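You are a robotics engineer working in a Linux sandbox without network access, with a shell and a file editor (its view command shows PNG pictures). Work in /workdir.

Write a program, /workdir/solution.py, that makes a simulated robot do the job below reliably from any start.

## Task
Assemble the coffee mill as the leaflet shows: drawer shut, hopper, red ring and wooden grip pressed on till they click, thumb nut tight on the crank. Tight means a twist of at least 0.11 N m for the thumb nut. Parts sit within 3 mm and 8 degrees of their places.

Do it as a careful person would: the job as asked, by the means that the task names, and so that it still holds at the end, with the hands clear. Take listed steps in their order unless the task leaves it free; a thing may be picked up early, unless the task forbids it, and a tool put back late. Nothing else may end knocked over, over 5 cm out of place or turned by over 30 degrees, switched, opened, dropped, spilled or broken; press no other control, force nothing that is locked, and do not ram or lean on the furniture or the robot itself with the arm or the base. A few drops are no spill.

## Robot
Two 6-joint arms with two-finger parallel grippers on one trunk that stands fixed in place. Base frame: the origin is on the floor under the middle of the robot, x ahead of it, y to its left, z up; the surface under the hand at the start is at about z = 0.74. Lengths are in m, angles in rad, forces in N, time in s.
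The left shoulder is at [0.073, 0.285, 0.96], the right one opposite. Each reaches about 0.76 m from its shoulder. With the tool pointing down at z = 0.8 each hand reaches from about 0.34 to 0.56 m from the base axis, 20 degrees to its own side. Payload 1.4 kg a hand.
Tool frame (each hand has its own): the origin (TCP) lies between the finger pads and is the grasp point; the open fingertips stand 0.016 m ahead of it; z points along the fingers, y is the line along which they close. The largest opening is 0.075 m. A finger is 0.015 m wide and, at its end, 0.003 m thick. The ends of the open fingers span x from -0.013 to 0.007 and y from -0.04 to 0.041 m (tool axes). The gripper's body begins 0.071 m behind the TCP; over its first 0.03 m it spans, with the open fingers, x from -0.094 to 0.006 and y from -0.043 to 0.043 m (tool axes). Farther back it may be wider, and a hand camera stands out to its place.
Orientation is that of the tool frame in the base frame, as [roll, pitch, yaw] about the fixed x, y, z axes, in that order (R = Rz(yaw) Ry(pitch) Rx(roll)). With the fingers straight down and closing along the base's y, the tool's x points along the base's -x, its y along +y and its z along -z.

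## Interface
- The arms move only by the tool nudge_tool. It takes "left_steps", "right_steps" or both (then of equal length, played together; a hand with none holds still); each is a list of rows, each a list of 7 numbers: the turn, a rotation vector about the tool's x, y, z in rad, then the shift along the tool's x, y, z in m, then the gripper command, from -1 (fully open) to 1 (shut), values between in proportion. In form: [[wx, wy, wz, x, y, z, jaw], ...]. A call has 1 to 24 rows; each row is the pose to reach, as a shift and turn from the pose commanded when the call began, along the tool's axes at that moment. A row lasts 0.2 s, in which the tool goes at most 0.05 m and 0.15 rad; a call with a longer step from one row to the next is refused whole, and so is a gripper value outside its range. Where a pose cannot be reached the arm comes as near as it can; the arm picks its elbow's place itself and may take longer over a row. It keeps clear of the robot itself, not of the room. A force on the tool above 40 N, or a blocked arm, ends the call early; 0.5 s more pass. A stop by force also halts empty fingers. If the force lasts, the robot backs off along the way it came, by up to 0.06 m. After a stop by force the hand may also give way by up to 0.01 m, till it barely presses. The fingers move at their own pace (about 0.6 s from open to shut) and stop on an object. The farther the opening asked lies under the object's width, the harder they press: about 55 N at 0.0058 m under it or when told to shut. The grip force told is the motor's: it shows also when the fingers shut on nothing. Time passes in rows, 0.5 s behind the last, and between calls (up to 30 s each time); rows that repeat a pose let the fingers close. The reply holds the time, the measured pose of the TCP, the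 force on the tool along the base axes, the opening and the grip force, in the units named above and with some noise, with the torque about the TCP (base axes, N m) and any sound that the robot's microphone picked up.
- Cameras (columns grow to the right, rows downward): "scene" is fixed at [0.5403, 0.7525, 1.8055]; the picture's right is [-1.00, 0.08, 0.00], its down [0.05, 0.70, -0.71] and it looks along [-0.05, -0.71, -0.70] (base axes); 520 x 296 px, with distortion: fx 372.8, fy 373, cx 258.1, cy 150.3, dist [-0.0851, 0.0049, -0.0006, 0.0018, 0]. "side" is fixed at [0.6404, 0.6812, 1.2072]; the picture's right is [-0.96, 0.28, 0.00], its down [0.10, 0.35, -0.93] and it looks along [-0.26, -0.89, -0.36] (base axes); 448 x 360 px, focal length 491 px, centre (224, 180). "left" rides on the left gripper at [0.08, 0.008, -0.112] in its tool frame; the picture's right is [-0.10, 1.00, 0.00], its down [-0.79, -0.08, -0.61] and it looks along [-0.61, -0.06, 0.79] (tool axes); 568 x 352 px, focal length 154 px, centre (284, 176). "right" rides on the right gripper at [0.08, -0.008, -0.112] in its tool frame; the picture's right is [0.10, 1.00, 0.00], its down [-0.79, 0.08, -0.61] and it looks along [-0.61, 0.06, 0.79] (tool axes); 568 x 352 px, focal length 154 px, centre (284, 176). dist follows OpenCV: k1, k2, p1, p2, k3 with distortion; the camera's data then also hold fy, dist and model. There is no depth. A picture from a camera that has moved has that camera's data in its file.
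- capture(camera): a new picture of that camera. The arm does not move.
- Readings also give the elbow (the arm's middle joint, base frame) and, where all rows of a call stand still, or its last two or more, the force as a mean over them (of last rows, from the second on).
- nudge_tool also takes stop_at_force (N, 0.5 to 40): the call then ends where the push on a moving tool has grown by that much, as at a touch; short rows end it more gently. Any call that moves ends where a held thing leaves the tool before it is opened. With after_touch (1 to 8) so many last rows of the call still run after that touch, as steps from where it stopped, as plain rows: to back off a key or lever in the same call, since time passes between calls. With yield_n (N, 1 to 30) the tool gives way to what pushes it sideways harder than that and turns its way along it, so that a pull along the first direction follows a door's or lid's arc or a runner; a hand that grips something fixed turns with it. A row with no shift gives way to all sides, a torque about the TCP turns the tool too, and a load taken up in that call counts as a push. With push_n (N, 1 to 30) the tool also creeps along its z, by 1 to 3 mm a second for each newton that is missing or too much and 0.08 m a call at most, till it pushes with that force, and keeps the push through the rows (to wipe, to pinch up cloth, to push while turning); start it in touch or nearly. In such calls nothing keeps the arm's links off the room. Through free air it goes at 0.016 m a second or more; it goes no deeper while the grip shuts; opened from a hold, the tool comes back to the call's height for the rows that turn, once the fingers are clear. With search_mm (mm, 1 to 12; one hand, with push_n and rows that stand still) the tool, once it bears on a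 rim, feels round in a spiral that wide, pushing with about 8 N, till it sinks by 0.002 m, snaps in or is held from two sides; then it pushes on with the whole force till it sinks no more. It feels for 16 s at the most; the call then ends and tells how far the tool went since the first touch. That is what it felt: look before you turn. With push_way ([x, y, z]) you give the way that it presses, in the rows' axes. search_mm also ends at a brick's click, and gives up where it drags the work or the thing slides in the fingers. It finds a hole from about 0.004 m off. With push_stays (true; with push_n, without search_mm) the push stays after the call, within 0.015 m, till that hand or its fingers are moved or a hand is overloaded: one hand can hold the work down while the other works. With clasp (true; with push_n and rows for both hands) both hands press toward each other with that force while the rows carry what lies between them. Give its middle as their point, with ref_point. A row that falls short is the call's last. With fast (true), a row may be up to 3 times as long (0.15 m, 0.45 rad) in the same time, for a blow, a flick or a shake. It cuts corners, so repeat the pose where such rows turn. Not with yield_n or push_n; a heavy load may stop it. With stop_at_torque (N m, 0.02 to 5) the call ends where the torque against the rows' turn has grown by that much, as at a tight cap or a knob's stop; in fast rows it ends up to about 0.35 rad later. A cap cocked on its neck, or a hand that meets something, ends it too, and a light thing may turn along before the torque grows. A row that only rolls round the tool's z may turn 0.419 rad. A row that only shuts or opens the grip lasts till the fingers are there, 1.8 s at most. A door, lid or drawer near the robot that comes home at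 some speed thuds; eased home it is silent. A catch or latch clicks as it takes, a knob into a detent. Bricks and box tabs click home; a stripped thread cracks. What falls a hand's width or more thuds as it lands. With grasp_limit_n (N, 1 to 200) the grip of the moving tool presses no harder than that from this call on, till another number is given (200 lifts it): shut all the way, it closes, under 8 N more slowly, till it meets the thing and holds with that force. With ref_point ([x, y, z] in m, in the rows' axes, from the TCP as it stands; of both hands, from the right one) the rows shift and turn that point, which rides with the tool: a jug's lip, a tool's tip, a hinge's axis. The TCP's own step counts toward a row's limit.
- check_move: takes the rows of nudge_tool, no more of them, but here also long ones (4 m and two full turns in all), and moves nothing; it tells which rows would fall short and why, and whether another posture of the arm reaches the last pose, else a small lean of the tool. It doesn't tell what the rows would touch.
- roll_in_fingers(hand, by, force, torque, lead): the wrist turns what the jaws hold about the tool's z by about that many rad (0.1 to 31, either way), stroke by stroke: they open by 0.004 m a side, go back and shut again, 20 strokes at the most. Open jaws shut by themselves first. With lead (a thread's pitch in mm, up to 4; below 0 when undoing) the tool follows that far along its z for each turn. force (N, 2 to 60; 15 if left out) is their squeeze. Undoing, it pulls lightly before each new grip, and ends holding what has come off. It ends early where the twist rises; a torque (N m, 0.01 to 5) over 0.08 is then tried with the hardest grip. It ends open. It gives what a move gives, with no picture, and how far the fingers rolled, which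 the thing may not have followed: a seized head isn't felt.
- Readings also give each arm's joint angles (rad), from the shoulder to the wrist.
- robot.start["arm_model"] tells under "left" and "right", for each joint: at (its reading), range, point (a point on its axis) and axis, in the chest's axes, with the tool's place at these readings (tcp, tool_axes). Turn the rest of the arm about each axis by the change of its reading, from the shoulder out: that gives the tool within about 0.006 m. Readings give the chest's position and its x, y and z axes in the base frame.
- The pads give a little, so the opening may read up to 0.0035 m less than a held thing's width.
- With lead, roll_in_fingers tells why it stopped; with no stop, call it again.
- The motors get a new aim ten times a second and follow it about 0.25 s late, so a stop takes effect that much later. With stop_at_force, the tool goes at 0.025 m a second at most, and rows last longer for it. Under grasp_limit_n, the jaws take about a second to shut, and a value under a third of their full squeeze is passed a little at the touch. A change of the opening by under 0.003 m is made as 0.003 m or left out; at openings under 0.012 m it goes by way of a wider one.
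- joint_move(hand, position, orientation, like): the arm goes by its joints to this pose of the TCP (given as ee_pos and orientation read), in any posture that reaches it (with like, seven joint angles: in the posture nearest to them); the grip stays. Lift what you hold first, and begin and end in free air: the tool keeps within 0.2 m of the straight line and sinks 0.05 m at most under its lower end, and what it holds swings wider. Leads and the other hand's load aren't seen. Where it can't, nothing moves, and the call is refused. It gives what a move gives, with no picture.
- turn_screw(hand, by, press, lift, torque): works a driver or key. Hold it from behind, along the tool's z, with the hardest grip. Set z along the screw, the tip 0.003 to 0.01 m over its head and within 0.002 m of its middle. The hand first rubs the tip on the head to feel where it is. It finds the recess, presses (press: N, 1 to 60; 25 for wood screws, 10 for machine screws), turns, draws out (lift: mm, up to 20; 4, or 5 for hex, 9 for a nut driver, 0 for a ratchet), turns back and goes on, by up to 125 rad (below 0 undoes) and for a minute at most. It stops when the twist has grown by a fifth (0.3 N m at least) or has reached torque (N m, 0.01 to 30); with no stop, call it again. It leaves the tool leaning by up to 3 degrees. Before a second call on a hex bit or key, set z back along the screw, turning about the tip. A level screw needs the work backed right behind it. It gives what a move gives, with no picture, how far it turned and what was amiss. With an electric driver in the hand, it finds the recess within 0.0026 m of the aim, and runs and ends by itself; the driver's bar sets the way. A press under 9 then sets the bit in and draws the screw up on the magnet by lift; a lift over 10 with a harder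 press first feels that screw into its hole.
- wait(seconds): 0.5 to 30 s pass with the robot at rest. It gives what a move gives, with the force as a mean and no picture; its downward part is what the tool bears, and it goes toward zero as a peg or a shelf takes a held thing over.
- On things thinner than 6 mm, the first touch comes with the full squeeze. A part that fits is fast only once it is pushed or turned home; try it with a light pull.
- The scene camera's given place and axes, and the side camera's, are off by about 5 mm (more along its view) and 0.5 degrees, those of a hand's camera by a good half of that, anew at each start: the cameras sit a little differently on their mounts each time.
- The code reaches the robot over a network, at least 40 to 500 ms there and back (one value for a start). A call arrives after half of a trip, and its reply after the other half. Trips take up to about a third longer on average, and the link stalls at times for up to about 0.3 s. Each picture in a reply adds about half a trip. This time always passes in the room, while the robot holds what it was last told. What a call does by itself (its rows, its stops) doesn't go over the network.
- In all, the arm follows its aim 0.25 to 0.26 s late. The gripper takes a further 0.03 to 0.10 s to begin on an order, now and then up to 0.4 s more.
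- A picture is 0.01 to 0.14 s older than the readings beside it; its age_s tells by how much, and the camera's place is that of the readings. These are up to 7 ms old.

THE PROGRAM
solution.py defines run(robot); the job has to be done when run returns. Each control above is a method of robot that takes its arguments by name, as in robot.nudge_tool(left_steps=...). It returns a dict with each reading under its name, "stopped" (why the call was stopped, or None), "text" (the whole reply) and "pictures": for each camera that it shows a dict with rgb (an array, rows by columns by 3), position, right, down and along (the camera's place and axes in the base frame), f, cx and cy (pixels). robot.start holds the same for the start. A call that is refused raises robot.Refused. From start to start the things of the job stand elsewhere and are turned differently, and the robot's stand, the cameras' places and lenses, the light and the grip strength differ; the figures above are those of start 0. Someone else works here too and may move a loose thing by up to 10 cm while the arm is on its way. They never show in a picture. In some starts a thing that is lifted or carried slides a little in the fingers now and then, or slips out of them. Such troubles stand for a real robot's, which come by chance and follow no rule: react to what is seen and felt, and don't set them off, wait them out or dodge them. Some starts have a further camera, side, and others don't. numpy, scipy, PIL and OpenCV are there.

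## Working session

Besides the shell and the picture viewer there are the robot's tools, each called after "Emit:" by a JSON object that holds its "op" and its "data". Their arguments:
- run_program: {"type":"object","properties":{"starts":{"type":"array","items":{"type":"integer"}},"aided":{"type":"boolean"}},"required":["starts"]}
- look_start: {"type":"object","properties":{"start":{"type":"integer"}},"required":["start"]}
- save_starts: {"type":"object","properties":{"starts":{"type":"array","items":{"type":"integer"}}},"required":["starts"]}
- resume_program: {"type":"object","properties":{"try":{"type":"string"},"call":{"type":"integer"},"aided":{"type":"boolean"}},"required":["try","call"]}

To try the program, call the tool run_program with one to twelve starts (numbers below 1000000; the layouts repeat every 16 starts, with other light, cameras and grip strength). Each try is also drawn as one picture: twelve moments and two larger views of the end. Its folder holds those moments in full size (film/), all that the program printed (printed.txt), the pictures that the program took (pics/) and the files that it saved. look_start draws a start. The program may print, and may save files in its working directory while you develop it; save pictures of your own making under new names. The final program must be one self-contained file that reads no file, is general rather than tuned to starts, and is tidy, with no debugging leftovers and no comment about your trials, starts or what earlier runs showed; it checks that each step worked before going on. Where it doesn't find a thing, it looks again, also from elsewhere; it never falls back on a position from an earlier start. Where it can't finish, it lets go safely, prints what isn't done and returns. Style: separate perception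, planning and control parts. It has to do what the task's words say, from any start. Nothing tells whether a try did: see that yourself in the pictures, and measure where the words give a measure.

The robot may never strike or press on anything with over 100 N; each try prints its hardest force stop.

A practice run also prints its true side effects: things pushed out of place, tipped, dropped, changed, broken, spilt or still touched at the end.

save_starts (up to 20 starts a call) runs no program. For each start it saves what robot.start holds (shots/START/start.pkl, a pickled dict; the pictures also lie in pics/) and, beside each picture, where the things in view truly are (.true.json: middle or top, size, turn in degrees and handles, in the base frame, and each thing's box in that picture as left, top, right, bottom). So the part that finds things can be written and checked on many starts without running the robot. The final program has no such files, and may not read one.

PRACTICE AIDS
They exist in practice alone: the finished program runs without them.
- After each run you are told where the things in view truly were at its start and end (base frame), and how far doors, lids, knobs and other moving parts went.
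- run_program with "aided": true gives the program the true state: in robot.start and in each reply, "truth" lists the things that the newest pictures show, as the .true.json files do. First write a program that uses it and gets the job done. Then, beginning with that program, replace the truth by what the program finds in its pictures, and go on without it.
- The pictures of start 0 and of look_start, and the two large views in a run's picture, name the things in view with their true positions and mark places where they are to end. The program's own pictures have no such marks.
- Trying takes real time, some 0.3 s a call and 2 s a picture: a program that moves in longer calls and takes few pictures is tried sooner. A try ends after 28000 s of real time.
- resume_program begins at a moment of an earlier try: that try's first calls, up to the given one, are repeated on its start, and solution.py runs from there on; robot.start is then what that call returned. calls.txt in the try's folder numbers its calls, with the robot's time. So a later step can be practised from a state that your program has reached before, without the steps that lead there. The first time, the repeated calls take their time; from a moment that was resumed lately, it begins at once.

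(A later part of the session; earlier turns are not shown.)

```bash
cd /workdir; ls; ls src exp old runs; cat mk.sh; wc -l src/*
```

```text
armfit.py
ba.py
exp
fingerfit.py
lg.py
mk.sh
modelfit.py
mont.py
old
par.json
pics
runs
shots
solution.py
src
start0
tr.py
v
exp:
base.py
e1.py
e2.py
e3.py
e4.py
e5.py
layouts.py

old:
kin.py
solid.py

runs:
002_start13
003_start0
004_start10
004_start12
004_start5
004_start9
005_start3
005_start4
006_start0
006_start5
007_start5
007_start8

src:
a_geometry.py
b_shapes.py
c_tracking.py
cat old/kin.py exp/base.py exp/layouts.py exp/$1.py > solution.py
  329 src/a_geometry.py
   66 src/b_shapes.py
  381 src/c_tracking.py
  776 total
```

```bash
cd /workdir; cat src/a_geometry.py src/b_shapes.py
```

```text
"""Assembles the coffee mill in the leaflet's order.

Drawer, ring burr, burr shaft, hopper, red ring, crank, thumb nut, wooden grip.

Geometry    poses, the arms' kinematics, solids and the shapes of the parts
Perception  finds the parts by colour, follows them by their outlines, calibrates the arms
Planning    grasps, places, viewpoints and paths that are in reach and touch nothing
Control     moves the soft arms exactly and presses with a known force
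Assembly    the steps of the job, each with its check
"""
import itertools
from collections import namedtuple

import cv2
import numpy as np
from scipy.spatial import ConvexHull
from scipy.spatial.transform import Rotation

# ======================================================================================
# Geometry: poses
# ======================================================================================

MM, DEG = 0.001, np.pi / 180
UP = np.array([0.0, 0.0, 1.0])
TABLE_Z = 0.74


def rot_axis(axis, angle):
    angle = np.asarray(angle, float)
    i, j = (axis + 1) % 3, (axis + 2) % 3
    R = np.zeros(angle.shape + (3, 3))
    R[..., axis, axis] = 1
    R[..., i, i] = R[..., j, j] = np.cos(angle)
    R[..., j, i] = np.sin(angle)
    R[..., i, j] = -R[..., j, i]
    return R


def rot_x(angle):
    return rot_axis(0, angle)


def rot_y(angle):
    return rot_axis(1, angle)


def rot_z(angle):
    return rot_axis(2, angle)


def rot_exp(w):
    return cv2.Rodrigues(np.array(w, float))[0]


def rot_log(R):
    return Rotation.from_matrix(R).as_rotvec()


def pose(R=None, p=(0, 0, 0)):
    """One 4 x 4 pose, or a stack of them."""
    R, p = np.eye(3) if R is None else R, np.asarray(p, float)
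    T = np.zeros(np.broadcast_shapes(R.shape[:-2], p.shape[:-1]) + (4, 4))
    T[..., :3, :3], T[..., :3, 3], T[..., 3, 3] = R, p, 1
    return T


def shift(p):
    return pose(None, p)


def inv(T):
    R = np.swapaxes(T[..., :3, :3], -1, -2)
    return pose(R, -(R @ T[..., :3, 3:])[..., 0])


def apply(T, points):
    """Points moved by a pose; a stack of poses gives a stack of point sets."""
    if T.ndim == 2:
        return np.asarray(points) @ T[:3, :3].T + T[:3, 3]
    return points @ np.swapaxes(T[..., :3, :3], -1, -2) + T[..., None, :3, 3]


def twisted(T, step):
    """The pose shifted by step[:3] and turned about its own origin by step[3:]."""
    return pose(rot_exp(step[3:]) @ T[:3, :3], T[:3, 3] + step[:3])


def difference(T, start):
    """The step with which `twisted` brings `start` to `T`."""
    return np.r_[T[:3, 3] - start[:3, 3], rot_log(T[:3, :3] @ start[:3, :3].T)]


def norm(v):
    return np.sqrt((np.asarray(v) ** 2).sum(-1))


def unit(v):
    return v / (norm(v)[..., None] + 1e-12)


def wrap(angle, period=2 * np.pi):
    return (angle + period / 2) % period - period / 2


def yaw_of(T):
    return np.arctan2(T[..., 1, 0], T[..., 0, 0])


def lean_of(T):
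    return np.arccos(np.clip(T[..., 2, 2], -1, 1))


def grid(*axes):
    """All combinations of the values, one flat array for each axis."""
    return [a.ravel() for a in np.meshgrid(*axes, indexing="ij")]


# ======================================================================================
# Geometry: the arms
# ======================================================================================

HANDS = ("left", "right")
OTHER = {"left": "right", "right": "left"}
SIDE = {"left": -1.0, "right": 1.0}
ARM_BASE = {"left": np.array([0.06, 0.3, 0.96]), "right": np.array([0.06, -0.3, 0.96])}
SHOULDER, UPPER_ARM, FOREARM, WRIST = 0.02, 0.264, 0.25224, 0.074
FOREARM_BEND = 0.24017
WRIST_TO_TCP = np.array([0.044, 0.0, 0.1663])
TOOL_AT_ZERO = np.array([[0.0, 0, 1], [0, 1, 0], [-1, 0, 0]])
JOINT_LOW = np.array([-1.9, -0.9, FOREARM_BEND + 0.06, -1.536, 0.2, -2.059])
JOINT_HIGH = np.array([1.9, 2.059, 2.8, 1.536, 2.94, 2.059])
FULL_OPENING = 0.075


def chain(hand, q):
    """Shoulder, elbow and wrist places, and the tool pose, for one or many joint vectors."""
    s, q = SIDE[hand], np.moveaxis(q, -1, 0)
    turn, slope = rot_z(s * q[0]), q[1] + q[2] - np.pi / 2
    shoulder = ARM_BASE[hand] + SHOULDER * turn[..., 0]
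    elbow = shoulder + UPPER_ARM * (turn @ rot_y(q[1]))[..., 2]
    wrist = pose(turn @ rot_y(slope + q[3]), elbow + FOREARM * (turn @ rot_y(slope - FOREARM_BEND))[..., 0])
    R = rot_z(-s * (q[4] - np.pi / 2)) @ rot_x(s * q[5]) @ TOOL_AT_ZERO
    return shoulder, elbow, wrist, wrist @ pose(R, R @ WRIST_TO_TCP + [WRIST, 0, 0])


def forward(hand, q):
    return chain(hand, q)[3]


def inverse(hand, T):
    """Joint angles for one or many tool poses; a pose too far away gives a straight elbow."""
    s = SIDE[hand]
    w = T[..., :3, 3] - T[..., :3, :3] @ WRIST_TO_TCP - ARM_BASE[hand]
    turn = np.arctan2(w[..., 1], w[..., 0])
    M = rot_z(-turn) @ T[..., :3, :3] @ TOOL_AT_ZERO.T
    pitch = np.arctan2(-M[..., 2, 0], M[..., 0, 0])
    swing = np.arcsin(np.clip(M[..., 1, 0], -1, 1))
    roll = np.arctan2(-M[..., 1, 2], M[..., 1, 1])
    r, z = norm(w[..., :2]) - SHOULDER - WRIST * np.cos(pitch), w[..., 2] + WRIST * np.sin(pitch)
    bend = np.arccos(np.clip((r * r + z * z - UPPER_ARM ** 2 - FOREARM ** 2) / (2 * UPPER_ARM * FOREARM), -1, 1))
    lift = np.arctan2(r, z) - np.arctan2(FOREARM * np.sin(bend), UPPER_ARM + FOREARM * np.cos(bend))
    elbow = bend + FOREARM_BEND
    return np.stack([s * turn, lift, elbow, pitch - lift - elbow + np.pi / 2, np.pi / 2 - s * swing, s * roll], -1)


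def joint_room(q):
    """How far the joints are from the nearest end of their ranges."""
    return np.minimum(q - JOINT_LOW, JOINT_HIGH - q).min(-1)


def jacobian(hand, q):
    T = forward(hand, q + 1e-6 * np.eye(7, 6, -1))
    return np.c_[T[1:, :3, 3] - T[0, :3, 3], rot_log(T[1:, :3, :3] @ T[0, :3, :3].T)].T * 1e6


def tool_axes(heading, tilt):
    """Fingers that lean from straight down toward `heading` and close level."""
    return rot_z(heading) @ rot_y(np.pi / 2 - np.asarray(tilt)) @ TOOL_AT_ZERO


def bearing(hand, point):
    to = np.asarray(point)[..., :2] - ARM_BASE[hand][:2]
    return np.arctan2(to[..., 1], to[..., 0])


# ======================================================================================
# Geometry: solids (given in mm)
# ======================================================================================

TABLE, WALNUT, CHERRY, BEECH, IRON, STEEL, BRASS, RED, FINGER, ROBOT = range(10)
EDGE_STEP = 1.5 * MM


def spaced(length):
    count = max(1, int(round(length / EDGE_STEP)))
    return (np.arange(count) + 0.5) / count


def bounding_ball(points):
    middle = (points.min(0) + points.max(0)) / 2
    return middle, norm(points - middle).max() + MM


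class Hull:
    """The convex solid round some corners; `bevel` is the radius of its rounded edges."""

    def __init__(self, corners, material, bevel=0.0):
        self.material, self.bevel, self.round = material, bevel * MM, False
        self.corners = v = np.asarray(corners, float) * MM
        hull = ConvexHull(v)
        faces = hull.equations
        self.planes = faces[np.unique(faces.round(6) + 0.0, axis=0, return_index=True)[1]]
        rows = []
        for f, near in enumerate(hull.neighbors):
            for g in near[(near > f) & (faces[near, :3] @ faces[f, :3] < 0.99999)]:
                a, b = v[np.intersect1d(hull.simplices[f], hull.simplices[g])]
                rows += [(a + (b - a) * s, unit(b - a), faces[f, :3], faces[g, :3]) for s in spaced(norm(b - a))]
        self.ridges = np.array(rows).transpose(1, 0, 2)

    def edges(self, eye):
        """Points of the edges that face the eye, their tangents, and their shift by the bevel."""
        p, t, n1, n2 = self.ridges
        a, b = ((eye - p) * n1).sum(1) > 0, ((eye - p) * n2).sum(1) > 0
        out = unit(np.cross(t, eye - p))
        reach = (out * (n1 + n2)).sum(1)
        inset = -self.bevel * out * ((reach - np.sign(reach)) * (a != b))[:, None]
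        return p[a | b], t[a | b], inset[a | b]

    def cast(self, eye, rays):
        slope = self.planes[:, :3] @ rays.T
        slope[slope == 0] = 1e-12
        t = -(self.planes[:, :3] @ eye + self.planes[:, 3])[:, None] / slope
        near, far = np.where(slope < 0, t, -np.inf).max(0), np.where(slope > 0, t, np.inf).min(0)
        return np.where((near < far) & (near > 0), near, np.inf)


class Lathe:
    """A turned solid: a counter-clockwise profile of (radius, height), with a slot along x if asked."""

    def __init__(self, profile, material, at=(0, 0, 0), axes=None, slot=0.0):
        self.material, self.slot, self.round = material, slot * MM / 2, axes is None
        self.place = pose(axes, np.array(at) * MM)
        a = np.asarray(profile, float) * MM
        b = np.roll(a, -1, 0)
        rings = [(r * np.cos(w), r * np.sin(w), z, -np.sin(w), np.cos(w), 0)
                 for r, z in a[a[:, 0] > 0] for w in 2 * np.pi * spaced(2 * np.pi * r)]
        self.rings = np.array(rings)
        self.flanks = np.array([[*(p + (q - p) * s), *unit(q - p)]
                                for p, q in zip(a, b) if q[1] > p[1] for s in spaced(1.5 * norm(q - p))])
        bands = np.c_[a, b][(a[:, 0] > 0) | (b[:, 0] > 0)]
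        level = bands[:, 1] == bands[:, 3]
        self.discs, self.cones = bands[level].T[..., None], bands[~level].T[..., None]
        self.corners = apply(self.place, [(r * np.cos(w), r * np.sin(w), z)
                                          for r, z in a for w in np.arange(12 if r else 1) * np.pi / 6])

    def edges(self, eye):
        e = (eye - self.place[:3, 3]) @ self.place[:3, :3]
        r, z, dr, dz = np.tile(self.flanks, (2, 1)).T
        cosine = (r + (e[2] - z) * dr / dz) / (norm(e[:2]) + 1e-9)
        angle = np.arctan2(e[1], e[0]) + np.repeat([1, -1], len(self.flanks)) * np.arccos(np.clip(cosine, -1, 1))
        c, s = np.cos(angle), np.sin(angle)
        rows = np.vstack([self.rings, np.c_[r * c, r * s, z, dr * c, dr * s, dz][np.abs(cosine) < 1]])
        rows = rows[np.abs(rows[:, 1]) >= self.slot]
        return apply(self.place, rows[:, :3]), rows[:, 3:] @ self.place[:3, :3].T, np.zeros((len(rows), 3))

    def cast(self, eye, rays):
        e, d = (eye - self.place[:3, 3]) @ self.place[:3, :3], rays @ self.place[:3, :3]
        flat, cross, off = d[:, 0] ** 2 + d[:, 1] ** 2, d[:, :2] @ e[:2], e[:2] @ e[:2]
        with np.errstate(divide="ignore", invalid="ignore"):
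            r0, z0, r1, _ = self.discs
            t = (z0 - e[2]) / d[:, 2]
            square = off + t * (2 * cross + t * flat)
            hits = [np.where((square - r0 ** 2) * (square - r1 ** 2) <= 0, t, -1)]
            r0, z0, r1, z1 = self.cones
            taper = (r1 - r0) / (z1 - z0)
            at_eye, rate = r0 + taper * (e[2] - z0), taper * d[:, 2]
            a, b = flat - rate ** 2, cross - at_eye * rate
            root = np.sqrt(b * b - a * (off - at_eye ** 2))
            for t in ((-b - root) / a, (-b + root) / a):
                z = e[2] + t * d[:, 2]
                hits.append(np.where((z - z0) * (z - z1) <= 0, t, -1))
        t = np.vstack(hits)
        return np.where((t > 0) & (np.abs(e[1] + t * d[:, 1]) >= self.slot), t, np.inf).min(0)


def block(x, y, z, material, bevel=0.0):
    """A cuboid between the given ends; a single number stands for plus and minus that."""
    ends = [e if isinstance(e, tuple) else (-e, e) for e in (x, y, z)]
    return Hull(list(itertools.product(*ends)), material, bevel)


def drum(radius, z, material, at=(0, 0, 0), axes=None):
    return Lathe([(0, z[0]), (radius, z[0]), (radius, z[1]), (0, z[1])], material, at, axes)


class Shape:
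    """A rigid thing made of solids."""

    def __init__(self, *solids):
        self.solids = solids
        self.balls = [bounding_ball(s.corners) for s in solids]
        self.corners = np.vstack([s.corners for s in solids])
        self.middle, self.radius = bounding_ball(self.corners)
        self.centres = np.array([ball[0] for ball in self.balls])
        self.halves = np.array([np.ptp(s.corners, axis=0) / 2 for s in solids])
        self.rounding = self.halves[:, 0] * [s.round for s in solids]


def cast(bodies, eye, rays):
    """For unit rays from the eye: distance, material and list index of the nearest body."""
    depth = np.full(len(rays), np.inf)
    material, owner = np.full(len(rays), TABLE), np.full(len(rays), -1)
    for k, (shape, T, *_) in enumerate(bodies):
        to = apply(T, shape.middle) - eye
        near = np.flatnonzero(to @ to - np.maximum(rays @ to, 0) ** 2 < shape.radius ** 2)
        if not len(near):
            continue
        e, d = (eye - T[:3, 3]) @ T[:3, :3], rays[near] @ T[:3, :3]
        for solid, (middle, radius) in zip(shape.solids, shape.balls):
            to = middle - e
            some = np.flatnonzero(to @ to - (d @ to) ** 2 < radius ** 2)
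            if len(some):
                t = solid.cast(e, d[some])
                hit = t < depth[near[some]]
                index = near[some[hit]]
                depth[index], material[index], owner[index] = t[hit], solid.material, k
    return depth, material, owner


# ======================================================================================
# Geometry: the things and the hands (origin in the middle of the foot, z up)
# ======================================================================================

CRANK_HUB, CRANK_PIN = -34.2, 35.8
SHAPES = {
    "box": Shape(
        block(63.6, 63.6, (0.5, 10.5), WALNUT, 2),
        block((-54, -33.7), 54, (10.5, 72), CHERRY, 0.5),
        block((33.7, 54), 54, (10.5, 72), CHERRY, 0.5),
        block(33.7, 54, (51, 72), CHERRY),
        block(33.7, (45, 54), (10.5, 51), CHERRY),
        block(33.7, (-53.7, 45), (10.5, 51), WALNUT),
        block(58, 58, (72, 84.5), WALNUT, 2),
        Lathe([(20, 84.5), (27.4, 84.5), (27.4, 96), (20, 96)], IRON, slot=11)),
    "drawer": Shape(
        block(32, (-33.6, 59.5), (0.5, 39), BEECH, 0.5),
        block(39, (-41, -33.6), (0.5, 45), WALNUT, 1),
        Lathe([(0, -59.5), (7.6, -59.5), (8.8, -58), (8.8, -52), (2.8, -49), (2.8, -41), (0, -41)],
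              BRASS, (0, 0, 24.5), rot_x(-np.pi / 2))),
    "burr": Shape(
        Lathe([(13.7, 0.5), (18.8, 0.5), (18.8, 20), (13.7, 20)], STEEL),
        Lathe([(13.2, 0.5), (13.7, 0.5), (13.7, 19.9)], IRON),
        block((-26, -18), 3.9, (0.5, 9), STEEL),
        block((18, 26), 3.9, (0.5, 9), STEEL)),
    "shaft": Shape(
        drum(4, (0, 19.5), STEEL),
        Lathe([(0, 19.5), (12.5, 19.5), (5, 46), (0, 46)], IRON),
        drum(4, (46, 99.4), STEEL),
        block(2.8, 2.8, (99.4, 110), STEEL),
        Lathe([(0, 110), (2.5, 110), (2.5, 122.3), (1.5, 123.5), (0, 123.5)], STEEL)),
    "stand": Shape(block(28, 28, (0.5, 23), WALNUT, 2)),
    "hopper": Shape(
        Lathe([(0, 0.5), (30.7, 0.5), (30.4, 21.5), (45.6, 51), (42, 52.2), (14, 24), (0, 24)], BRASS),
        block(44.6, 4.7, (52, 56.2), IRON),
        drum(8.7, (48, 61), IRON)),
    "ring": Shape(Lathe([(4.3, 0.3), (14.5, 0.3), (14.5, 13.3), (4.3, 13.3)], RED)),
    "crank": Shape(
        drum(9.3, (0.3, 10.5), IRON, (CRANK_HUB, 0, 0)),
        drum(8, (0.3, 10.7), IRON, (CRANK_PIN, 0, 0)),
        block((CRANK_HUB, CRANK_PIN), 5.7, (4, 9.7), IRON),
        drum(3, (10.7, 24), STEEL, (CRANK_PIN, 0, 0))),
    "nut": Shape(Lathe([(0, 0.3), (11.7, 0.3), (11.7, 12.4), (10.4, 16.5), (5, 18.5), (0, 19)], BRASS)),
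    "grip": Shape(Lathe([(0, 0.3), (10.8, 0.3), (10.8, 15.5), (14.9, 24.5), (13.9, 31), (6, 35.3), (0, 36)], CHERRY)),
}

# Cross-sections of a finger: z, then x of its front and back, then y of its inside and outside.
FINGER_SECTIONS = [(16, 5.5, -3, 0, 3), (0, 5.5, -12, -0.7, 5.8), (-20, 6.4, -26.5, -0.5, 10.6),
                   (-42, 7, -46, 0.8, 19.7), (-58, 7.8, -76, 2.7, 24), (-68, 5.5, -92, 3, 24)]


def finger_shape(side):
    rims = [[(x, side * y, z) for x in (front, back) for y in ys] for z, front, back, *ys in FINGER_SECTIONS]
    return Shape(*[Hull(a + b, FINGER) for a, b in zip(rims, rims[1:-1])],
                 block((-93, 7), (side * 3, side * 24), (-70, -57), ROBOT))


FINGERS = {side: finger_shape(side) for side in (-1, 1)}
PALM = Shape(block((-96, 2), 46, (-94, -66), ROBOT), drum(33, (-200, -94), ROBOT, (-44, 0, 0)),
             block((-92, -70), 20, (-115, -94), ROBOT))
HAND_CAMERA = Shape(block((-15, 85), 14, (-134, -122), ROBOT), block((80, 109), 22, (-143, -114), ROBOT))
WRIST_MOTORS = Shape(block((-35, 108), 40, (-35, 90), ROBOT))
LIMB = Shape(drum(45, (-40, 295), ROBOT))
TRUNK = Shape(block((-160, 150), 430, (800, 900), ROBOT))
```

```bash
cd /workdir; cat src/c_tracking.py
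```

```text
# ======================================================================================
# Perception: pictures and outlines
# ======================================================================================

Body = namedtuple("Body", "shape pose frame")
Outline = namedtuple("Outline", "points pixels normals owners inside outside")

# Colours of the materials as parts of the table's colour.
TINT = np.array([[1, 1, 1], [.40, .31, .29], [.62, .43, .27], [.75, .62, .42], [.22, .23, .26],
                 [.70, .72, .78], [.62, .48, .14], [.85, .28, .28], [.25, .25, .26], [.25, .25, .26]])
STRESS_HUE = 2 * np.eye(3) - 1 / 3


def stated_pose(picture):
    axes = np.c_[picture["right"], picture["down"], picture["along"]]
    return pose(Rotation.from_matrix(axes).as_matrix(), picture["position"])


class View:
    """One picture with its lens; `pose` is the best estimate of where the camera was."""

    def __init__(self, camera, picture):
        self.camera = camera
        self.image = picture["rgb"].astype(np.float32)
        self.size = np.array(self.image.shape[1::-1])
        self.focal = np.array([picture["f"], picture.get("fy", picture["f"])])
        self.centre = np.array([picture["cx"], picture["cy"]]) - 0.5
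        self.lens = picture.get("dist")
        self.stated = self.pose = stated_pose(picture)

    def bend(self, xy):
        """The lens's distortion of points on the unit plane."""
        k1, k2, p1, p2, k3 = self.lens
        x, y = xy[..., 0], xy[..., 1]
        rr = np.minimum(x * x + y * y, 1.5 * ((self.size / 2 / self.focal) ** 2).sum())
        skew = np.stack([2 * p1 * x * y + p2 * (rr + 2 * x * x), p1 * (rr + 2 * y * y) + 2 * p2 * x * y], -1)
        return xy * (rr * (k1 + rr * (k2 + rr * k3)))[..., None] + np.clip(skew, -0.05, 0.05)

    def local(self, points):
        return (points - self.pose[:3, 3]) @ self.pose[:3, :3]

    def project(self, points):
        q = self.local(points)
        xy = np.where(q[..., 2:] > 0.015, q[..., :2] / np.maximum(q[..., 2:], 0.015), 50.0)
        if self.lens is not None:
            xy = xy + self.bend(xy)
        return xy * self.focal + self.centre

    def rays(self, pixels):
        xy = seen = (pixels - self.centre) / self.focal
        for _ in range(0 if self.lens is None else 5):
            xy = seen - self.bend(xy)
        return unit(np.c_[xy, np.ones(len(xy))] @ self.pose[:3, :3].T)

    def covers(self, pixels, border=3):
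        return ((pixels >= border) & (pixels <= self.size - 1 - border)).all(-1)

    def slopes(self, line):
        """How far each outline point moves along its normal (px) with a twist of the scene."""
        q, n = self.local(line.points), line.normals * self.focal
        g = (np.c_[n, -(n * q[:, :2]).sum(1) / q[:, 2]] / q[:, 2:]) @ self.pose[:3, :3].T
        return np.c_[g, np.cross(line.points, g)]


def outline(view, bodies, wanted):
    """Where the bodies with the indices `wanted` should show a change of material."""
    eye, found = view.pose[:3, 3], [np.zeros((0, 10))]
    for k in wanted:
        shape, T, _ = bodies[k]
        if view.covers(view.project(apply(T, shape.corners))).any():
            p, t, inset = map(np.vstack, zip(*[s.edges(apply(inv(T), eye)) for s in shape.solids]))
            found.append(np.c_[apply(T, p), t @ T[:3, :3].T, inset @ T[:3, :3].T, np.full(len(p), k)])
    rows = np.vstack(found)
    rows = rows[view.covers(view.project(rows[:, :3]))]
    rows = rows[cast(bodies, eye, unit(rows[:, :3] - eye))[0] > norm(rows[:, :3] - eye) - 0.7 * MM]
    pixels = view.project(rows[:, :3])
    normals = unit(view.project(rows[:, :3] + 1e-4 * rows[:, 3:6]) - pixels)[:, ::-1] * [-1, 1]
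    across = np.vstack([pixels + s * normals for s in (-1.8, -0.15, 0.15, 1.8)])
    depth, material, _ = (a.reshape(4, -1) for a in cast(bodies, eye, view.rays(across)))
    keep = np.flatnonzero((material[1] != material[2]) & (material[0] == material[1]) & (material[2] == material[3]))
    keep = keep[np.unique((pixels[keep] // 2) @ [1, 1000], return_index=True)[1]]
    flip = (depth[1] > depth[2])[keep]
    points = rows[keep, :3] + rows[keep, 6:9]
    near, far = np.where(flip, material[2:0:-1, keep], material[1:3, keep])
    return Outline(points, view.project(points), normals[keep] * np.where(flip, -1, 1)[:, None],
                   rows[keep, 9].astype(int), near, far)


def find_edges(view, line, reach):
    """For each outline point: how far along its normal (px) the picture shows that edge, and how clearly."""
    steps = np.arange(-np.ceil(reach.max()) - 1, np.ceil(reach.max()) + 1.1, 0.5)
    profile = 0
    for aside in (-0.8, 0, 0.8):
        at = line.pixels + aside * line.normals[:, ::-1] * [1, -1]
        at = (at[:, None] + steps[:, None] * line.normals[:, None]).astype(np.float32)
        profile = profile + cv2.remap(view.image, at, None, cv2.INTER_CUBIC, borderMode=cv2.BORDER_REPLICATE) / 3
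    change = (profile[:, 2:] - profile[:, :-2]) @ STRESS_HUE
    score = np.einsum("nsc,nc->ns", change, unit((TINT[line.outside] - TINT[line.inside]) @ STRESS_HUE))
    either_way = (line.outside == ROBOT) | ((line.inside == STEEL) & (line.outside == TABLE))
    score[either_way] = norm(change[either_way])
    steps, mid = steps[2:-2], score[:, 1:-1]
    peaks = np.where((mid >= score[:, 2:]) & (mid > score[:, :-2]) & (np.abs(steps) <= reach[:, None]), mid, 0)
    best = (peaks * np.exp(-(steps / reach[:, None]) ** 2)).argmax(1)
    rows = np.arange(len(best))
    before, top, after = score[rows, best], peaks[rows, best], score[rows, best + 2]
    offset = steps[best] + 0.25 * (before - after) / np.minimum(before - 2 * top + after, -1e-6)
    clear = top > 5
    return np.where(clear, offset, 0), np.where(clear, top ** 2 / (top ** 2 + 20 ** 2), 0)


# ======================================================================================
# Perception: one Kalman filter for the arms' errors, the cameras and the things
# ======================================================================================

def spread(xy, z, lean, yaw):
    """Standard deviations of a pose, from mm and degrees."""
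    return np.array([xy * MM, xy * MM, z * MM, lean * DEG, lean * DEG, yaw * DEG])


PLAY = spread(0.7, 0.6, 0.17, 0.17)
EDGE_NOISE, EDGE_BIAS = 0.5, np.array([0.12, 0.12, 0.25])
WELL_SEEN, FEW_POINTS = 0.5, 14


def carried(R, origin):
    """Turns steps along and about the axes R, at `origin`, into twists about the base's origin."""
    x, y, z = origin
    return np.block([[R, np.array([[0, -z, y], [z, 0, -x], [-y, x, 0]]) @ R], [np.zeros((3, 3)), R]])


class Frame:
    """An uncertain pose that rides on a parent frame, or on the room."""
    size = 6

    def __init__(self, name, parent, value):
        self.name, self.parent, self.value = name, parent, value
        self.slot = None

    def parent_pose(self):
        return np.eye(4) if self.parent is None else self.parent.pose

    @property
    def pose(self):
        return self.parent_pose() @ self.value

    def correct(self, step):
        self.value = twisted(self.value, step)

    def effect(self):
        return carried(self.parent_pose()[:3, :3], self.pose[:3, 3])


class Linkage(Frame):
    """An arm's tool pose: the read joint angles, their unknown offsets, and their sag under weight."""
    size = 10

    def __init__(self, hand, parent):
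        super().__init__(hand, parent, np.array([0, 0, 0, 0, 0, 0, 0.005, 0.005, 0.05, 0.1]))
        self.q = np.zeros(6)

    def error_terms(self, q):
        shoulder, elbow, wrist, tool = chain(self.name, q)
        out, finger = rot_z(SIDE[self.name] * q[0])[:, 0], tool[:3, 2]
        at_wrist = (WRIST * wrist[:3, 0] + 0.07 * finger) @ out
        at_elbow = at_wrist + 1.6 * (wrist[:3, 3] - elbow) @ out
        at_shoulder = at_elbow + 2.8 * (elbow - shoulder) @ out
        sideways = 0.07 * SIDE[self.name] * np.cross(finger, UP) @ wrist[:3, 2]
        return np.c_[np.eye(6), np.eye(6, 4, -1) * [at_shoulder, at_elbow, at_wrist, sideways]]

    def mounting(self):
        return self.parent.pose @ shift(-ARM_BASE[self.name])

    def true_joints(self, q):
        return q + self.error_terms(q) @ self.value

    @property
    def pose(self):
        return self.mounting() @ forward(self.name, self.true_joints(self.q))

    def correct(self, step):
        self.value = self.value + step

    def effect(self):
        steps = jacobian(self.name, self.true_joints(self.q)) @ self.error_terms(self.q)
        return carried(self.parent.pose[:3, :3], self.pose[:3, 3]) @ steps


def read_pose(reply, hand):
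    return pose(Rotation.from_euler("xyz", reply[hand + "_orientation"]).as_matrix(), reply[hand + "_ee_pos"])


def limb_pose(start, end):
    z = unit(end - start)
    y = unit(np.cross(z, [0.01, 0.02, 1]))
    return pose(np.c_[np.cross(y, z), y, z], start)


class World:
    """What is believed about the arms and the things, and how surely."""

    def __init__(self, start):
        self.frames, self.cov = [], np.zeros((0, 0))
        self.links, self.tools, self.cameras, self.mounts, self.opening = {}, {}, {}, {}, {}
        for hand in HANDS:
            base = self.add(Frame("base", None, pose(rot_y(-0.015), ARM_BASE[hand])), spread(7, 5, 0.6, 0.2))
            self.links[hand] = self.add(Linkage(hand, base), [.015, .025, .025, .05, .04, .04, .01, .015, .06, .08])
            self.tools[hand] = self.add(Frame(hand, self.links[hand], np.eye(4)), PLAY)
            self.mounts[hand] = inv(read_pose(start, hand)) @ stated_pose(start["pictures"][hand])
            self.cameras[hand] = self.add(Frame("camera", self.tools[hand], self.mounts[hand]), spread(3, 3, .3, .3))
        for name, picture in start["pictures"].items():
            if name not in HANDS:
                self.cameras[name] = self.add(Frame("camera", None, stated_pose(picture)), spread(7, 7, 0.5, 0.5))
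        self.things = {name: self.add(Frame(name, None, np.eye(4)), np.ones(6)) for name in SHAPES}
        self.known = set()
        self.take_readings(start)

    def add(self, frame, sigma):
        frame.slot = slice(len(self.cov), len(self.cov) + frame.size)
        self.frames.append(frame)
        self.cov = np.pad(self.cov, (0, frame.size))
        self.cov[frame.slot, frame.slot] = np.diag(np.square(sigma))
        return frame

    def pose(self, name):
        return self.things[name].pose

    def tool(self, hand):
        return self.tools[hand].pose

    def put(self, name, T, sigma, parent=None):
        """Believe anew that a thing is at T, riding on `parent`; sigma is along the parent's axes."""
        frame = self.things[name]
        frame.parent = parent
        frame.value = inv(frame.parent_pose()) @ T
        self.cov[frame.slot] = self.cov[:, frame.slot] = 0
        self.known.add(name)
        self.loosen(name, sigma)

    def loosen(self, name, sigma):
        slot = self.things[name].slot
        self.cov[slot, slot] += np.diag(np.square(sigma) + 1e-12)

    def take_readings(self, reply):
        for hand in HANDS:
            self.move_joints(hand, inverse(hand, read_pose(reply, hand)))
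            self.opening[hand] = reply[hand + "_grip_width"]

    def move_joints(self, hand, q):
        """The small error that the arm's model leaves over fades as the posture changes."""
        link, play = self.links[hand], self.tools[hand]
        way = np.abs(q - link.q).max()
        kept = np.exp(-way / 0.4 - min(way / 0.06, 0.06))
        link.q = q
        play.value = twisted(np.eye(4), kept * difference(play.value, np.eye(4)))
        self.cov[play.slot] *= kept
        self.cov[:, play.slot] *= kept
        self.cov[play.slot, play.slot] += (1 - kept ** 2) * np.diag(PLAY ** 2)

    def joints_for(self, hand, T):
        """The joint readings at which the tool truly is at T (one pose or a stack of near ones)."""
        link = self.links[hand]
        q = inverse(hand, inv(link.mounting()) @ T @ inv(self.tools[hand].value))
        return q - link.error_terms(np.median(q.reshape(-1, 6), axis=0)) @ link.value

    def limbs(self, hand, q):
        """Where shoulder, elbow, wrist and tool truly are for a stack of joint readings."""
        link = self.links[hand]
        shoulder, elbow, wrist, tool = chain(hand, q + link.error_terms(np.median(q, axis=0)) @ link.value)
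        M = link.mounting()
        return apply(M, shoulder), apply(M, elbow), M @ wrist, M @ tool

    def robot_bodies(self, camera):
        """The robot as a camera sees it; only a hand's own fingers are followed."""
        bodies = [Body(TRUNK, np.eye(4), None)]
        for hand in HANDS:
            tool, own = self.tool(hand), hand == camera
            bodies += [Body(shape, tool @ shift([0, side * self.opening[hand] / 2, 0]), self.tools[hand] if own else None)
                       for side, shape in FINGERS.items()]
            bodies.append(Body(PALM, tool, None))
            if not own:
                shoulder, elbow, wrist, _ = (a[0] for a in self.limbs(hand, self.links[hand].q[None]))
                bodies += [Body(HAND_CAMERA, tool, None), Body(WRIST_MOTORS, wrist, None),
                           Body(LIMB, limb_pose(shoulder, elbow), None), Body(LIMB, limb_pose(elbow, wrist[:3, 3]), None)]
        return bodies

    def thing_bodies(self, without=()):
        return [Body(SHAPES[name], self.pose(name), self.things[name])
                for name in SHAPES if name in self.known and name not in without]

    def motion(self, frame):
        """The twist of a frame for a step in each of the filter's unknowns."""
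        S = np.zeros((6, len(self.cov)))
        while frame is not None:
            S[:, frame.slot] = frame.effect()
            frame = frame.parent
        return S

    def save(self):
        return [(f.parent, f.value) for f in self.frames], self.cov.copy(), set(self.known)

    def restore(self, saved):
        for frame, (parent, value) in zip(self.frames, saved[0]):
            frame.parent, frame.value = parent, value
        self.cov, self.known = saved[1].copy(), set(saved[2])

    def sightings(self, view, names, narrowing):
        """The edges that one picture shows near the outlines, for each followed frame."""
        view.pose = self.cameras[view.camera].pose
        bodies = self.thing_bodies() + self.robot_bodies(view.camera)
        line = outline(view, bodies, [k for k, b in enumerate(bodies) if b.frame and b.frame.name in names])
        line = Outline(*(a[line.inside != ROBOT] for a in line))
        slopes, camera = view.slopes(line), self.motion(self.cameras[view.camera])
        groups, reach = [], np.full(len(slopes), 2.0)
        for frame in dict.fromkeys(bodies[k].frame for k in line.owners):
            own = np.isin(line.owners, [k for k, b in enumerate(bodies) if b.frame is frame])
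            if own.sum() >= 5:
                S = self.motion(frame) - camera
                doubt = np.sqrt(((slopes[own] @ (S @ self.cov @ S.T)) * slopes[own]).sum(1))
                reach[own] = np.maximum(np.minimum(2.5 * doubt, 16) * narrowing, 2)
                groups.append((frame.name, own, S))
        if not groups:
            return []
        offset, clarity = find_edges(view, line, reach)
        return [Sighting(name, S, np.c_[slopes[own], line.normals[own], np.ones(own.sum())],
                         offset[own], clarity[own], reach[own], (line.inside[own] != STEEL) + 0.25)
                for name, own, S in groups]

    def fit(self, views, names):
        """Corrects the belief by the outlines of `names`; tells for each how much of it was seen in place."""
        prior, total = np.linalg.inv(self.cov), np.zeros(len(self.cov))
        for round_ in range(9):
            seen = [s for view in views for s in self.sightings(view, names, 0.65 ** round_)]
            step = np.zeros(len(total))
            for strictness in (1, 2, 3, 3):
                H, b = prior.copy(), -prior @ total
                for sighting in seen:
                    own_H, own_b = sighting.equations(step, strictness)
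                    H, b = H + own_H, b + own_b
                step = np.linalg.solve(H, b)
            for frame in self.frames:
                frame.correct(step[frame.slot])
            total += step
            if all(s.reach.max() <= 2 and np.abs(s.moved(step)).mean() < 0.25 for s in seen):
                break
        cov = np.linalg.inv(H)
        self.cov = (cov + cov.T) / 2
        counts = {}
        for sighting in seen:
            counts[sighting.name] = counts.get(sighting.name, 0) + sighting.count(step)
        return {name: hits / points for name, (hits, points) in counts.items() if points >= FEW_POINTS}

    def follow(self, views):
        """Fits all known things; those that aren't where they were are left out of the correction."""
        names, saved, matches = self.known | set(HANDS), self.save(), {}
        while True:
            matches.update(self.fit(views, names))
            missing = {name for name in names if matches.get(name, 1) < WELL_SEEN}
            if not missing:
                return matches
            names -= missing
            self.restore(saved)


class Sighting(namedtuple("Sighting", "name motion slopes offset clarity reach weight")):
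    """The edges found for one frame in one picture. They share a small unknown shift and swelling."""

    def moved(self, step):
        return self.slopes[:, :6] @ (self.motion @ step)

    def equations(self, step, strictness):
        miss = (self.offset - self.moved(step)) * strictness / (self.reach + 0.5)
        weighted = self.slopes.T * (self.clarity / (1 + miss ** 2) ** 2 / (EDGE_NOISE * self.reach / 2) ** 2)
        H, b = weighted @ self.slopes, weighted @ self.offset
        shared = H[:6, 6:] @ np.linalg.inv(H[6:, 6:] + np.diag(EDGE_BIAS ** -2))
        return self.motion.T @ (H[:6, :6] - shared @ H[6:, :6]) @ self.motion, self.motion.T @ (b[:6] - shared @ b[6:])

    def count(self, step):
        hit = (np.abs(self.offset - self.moved(step)) < 1) & (self.clarity > 0.15)
        return np.array([self.weight[hit].sum(), self.weight.sum()])
```

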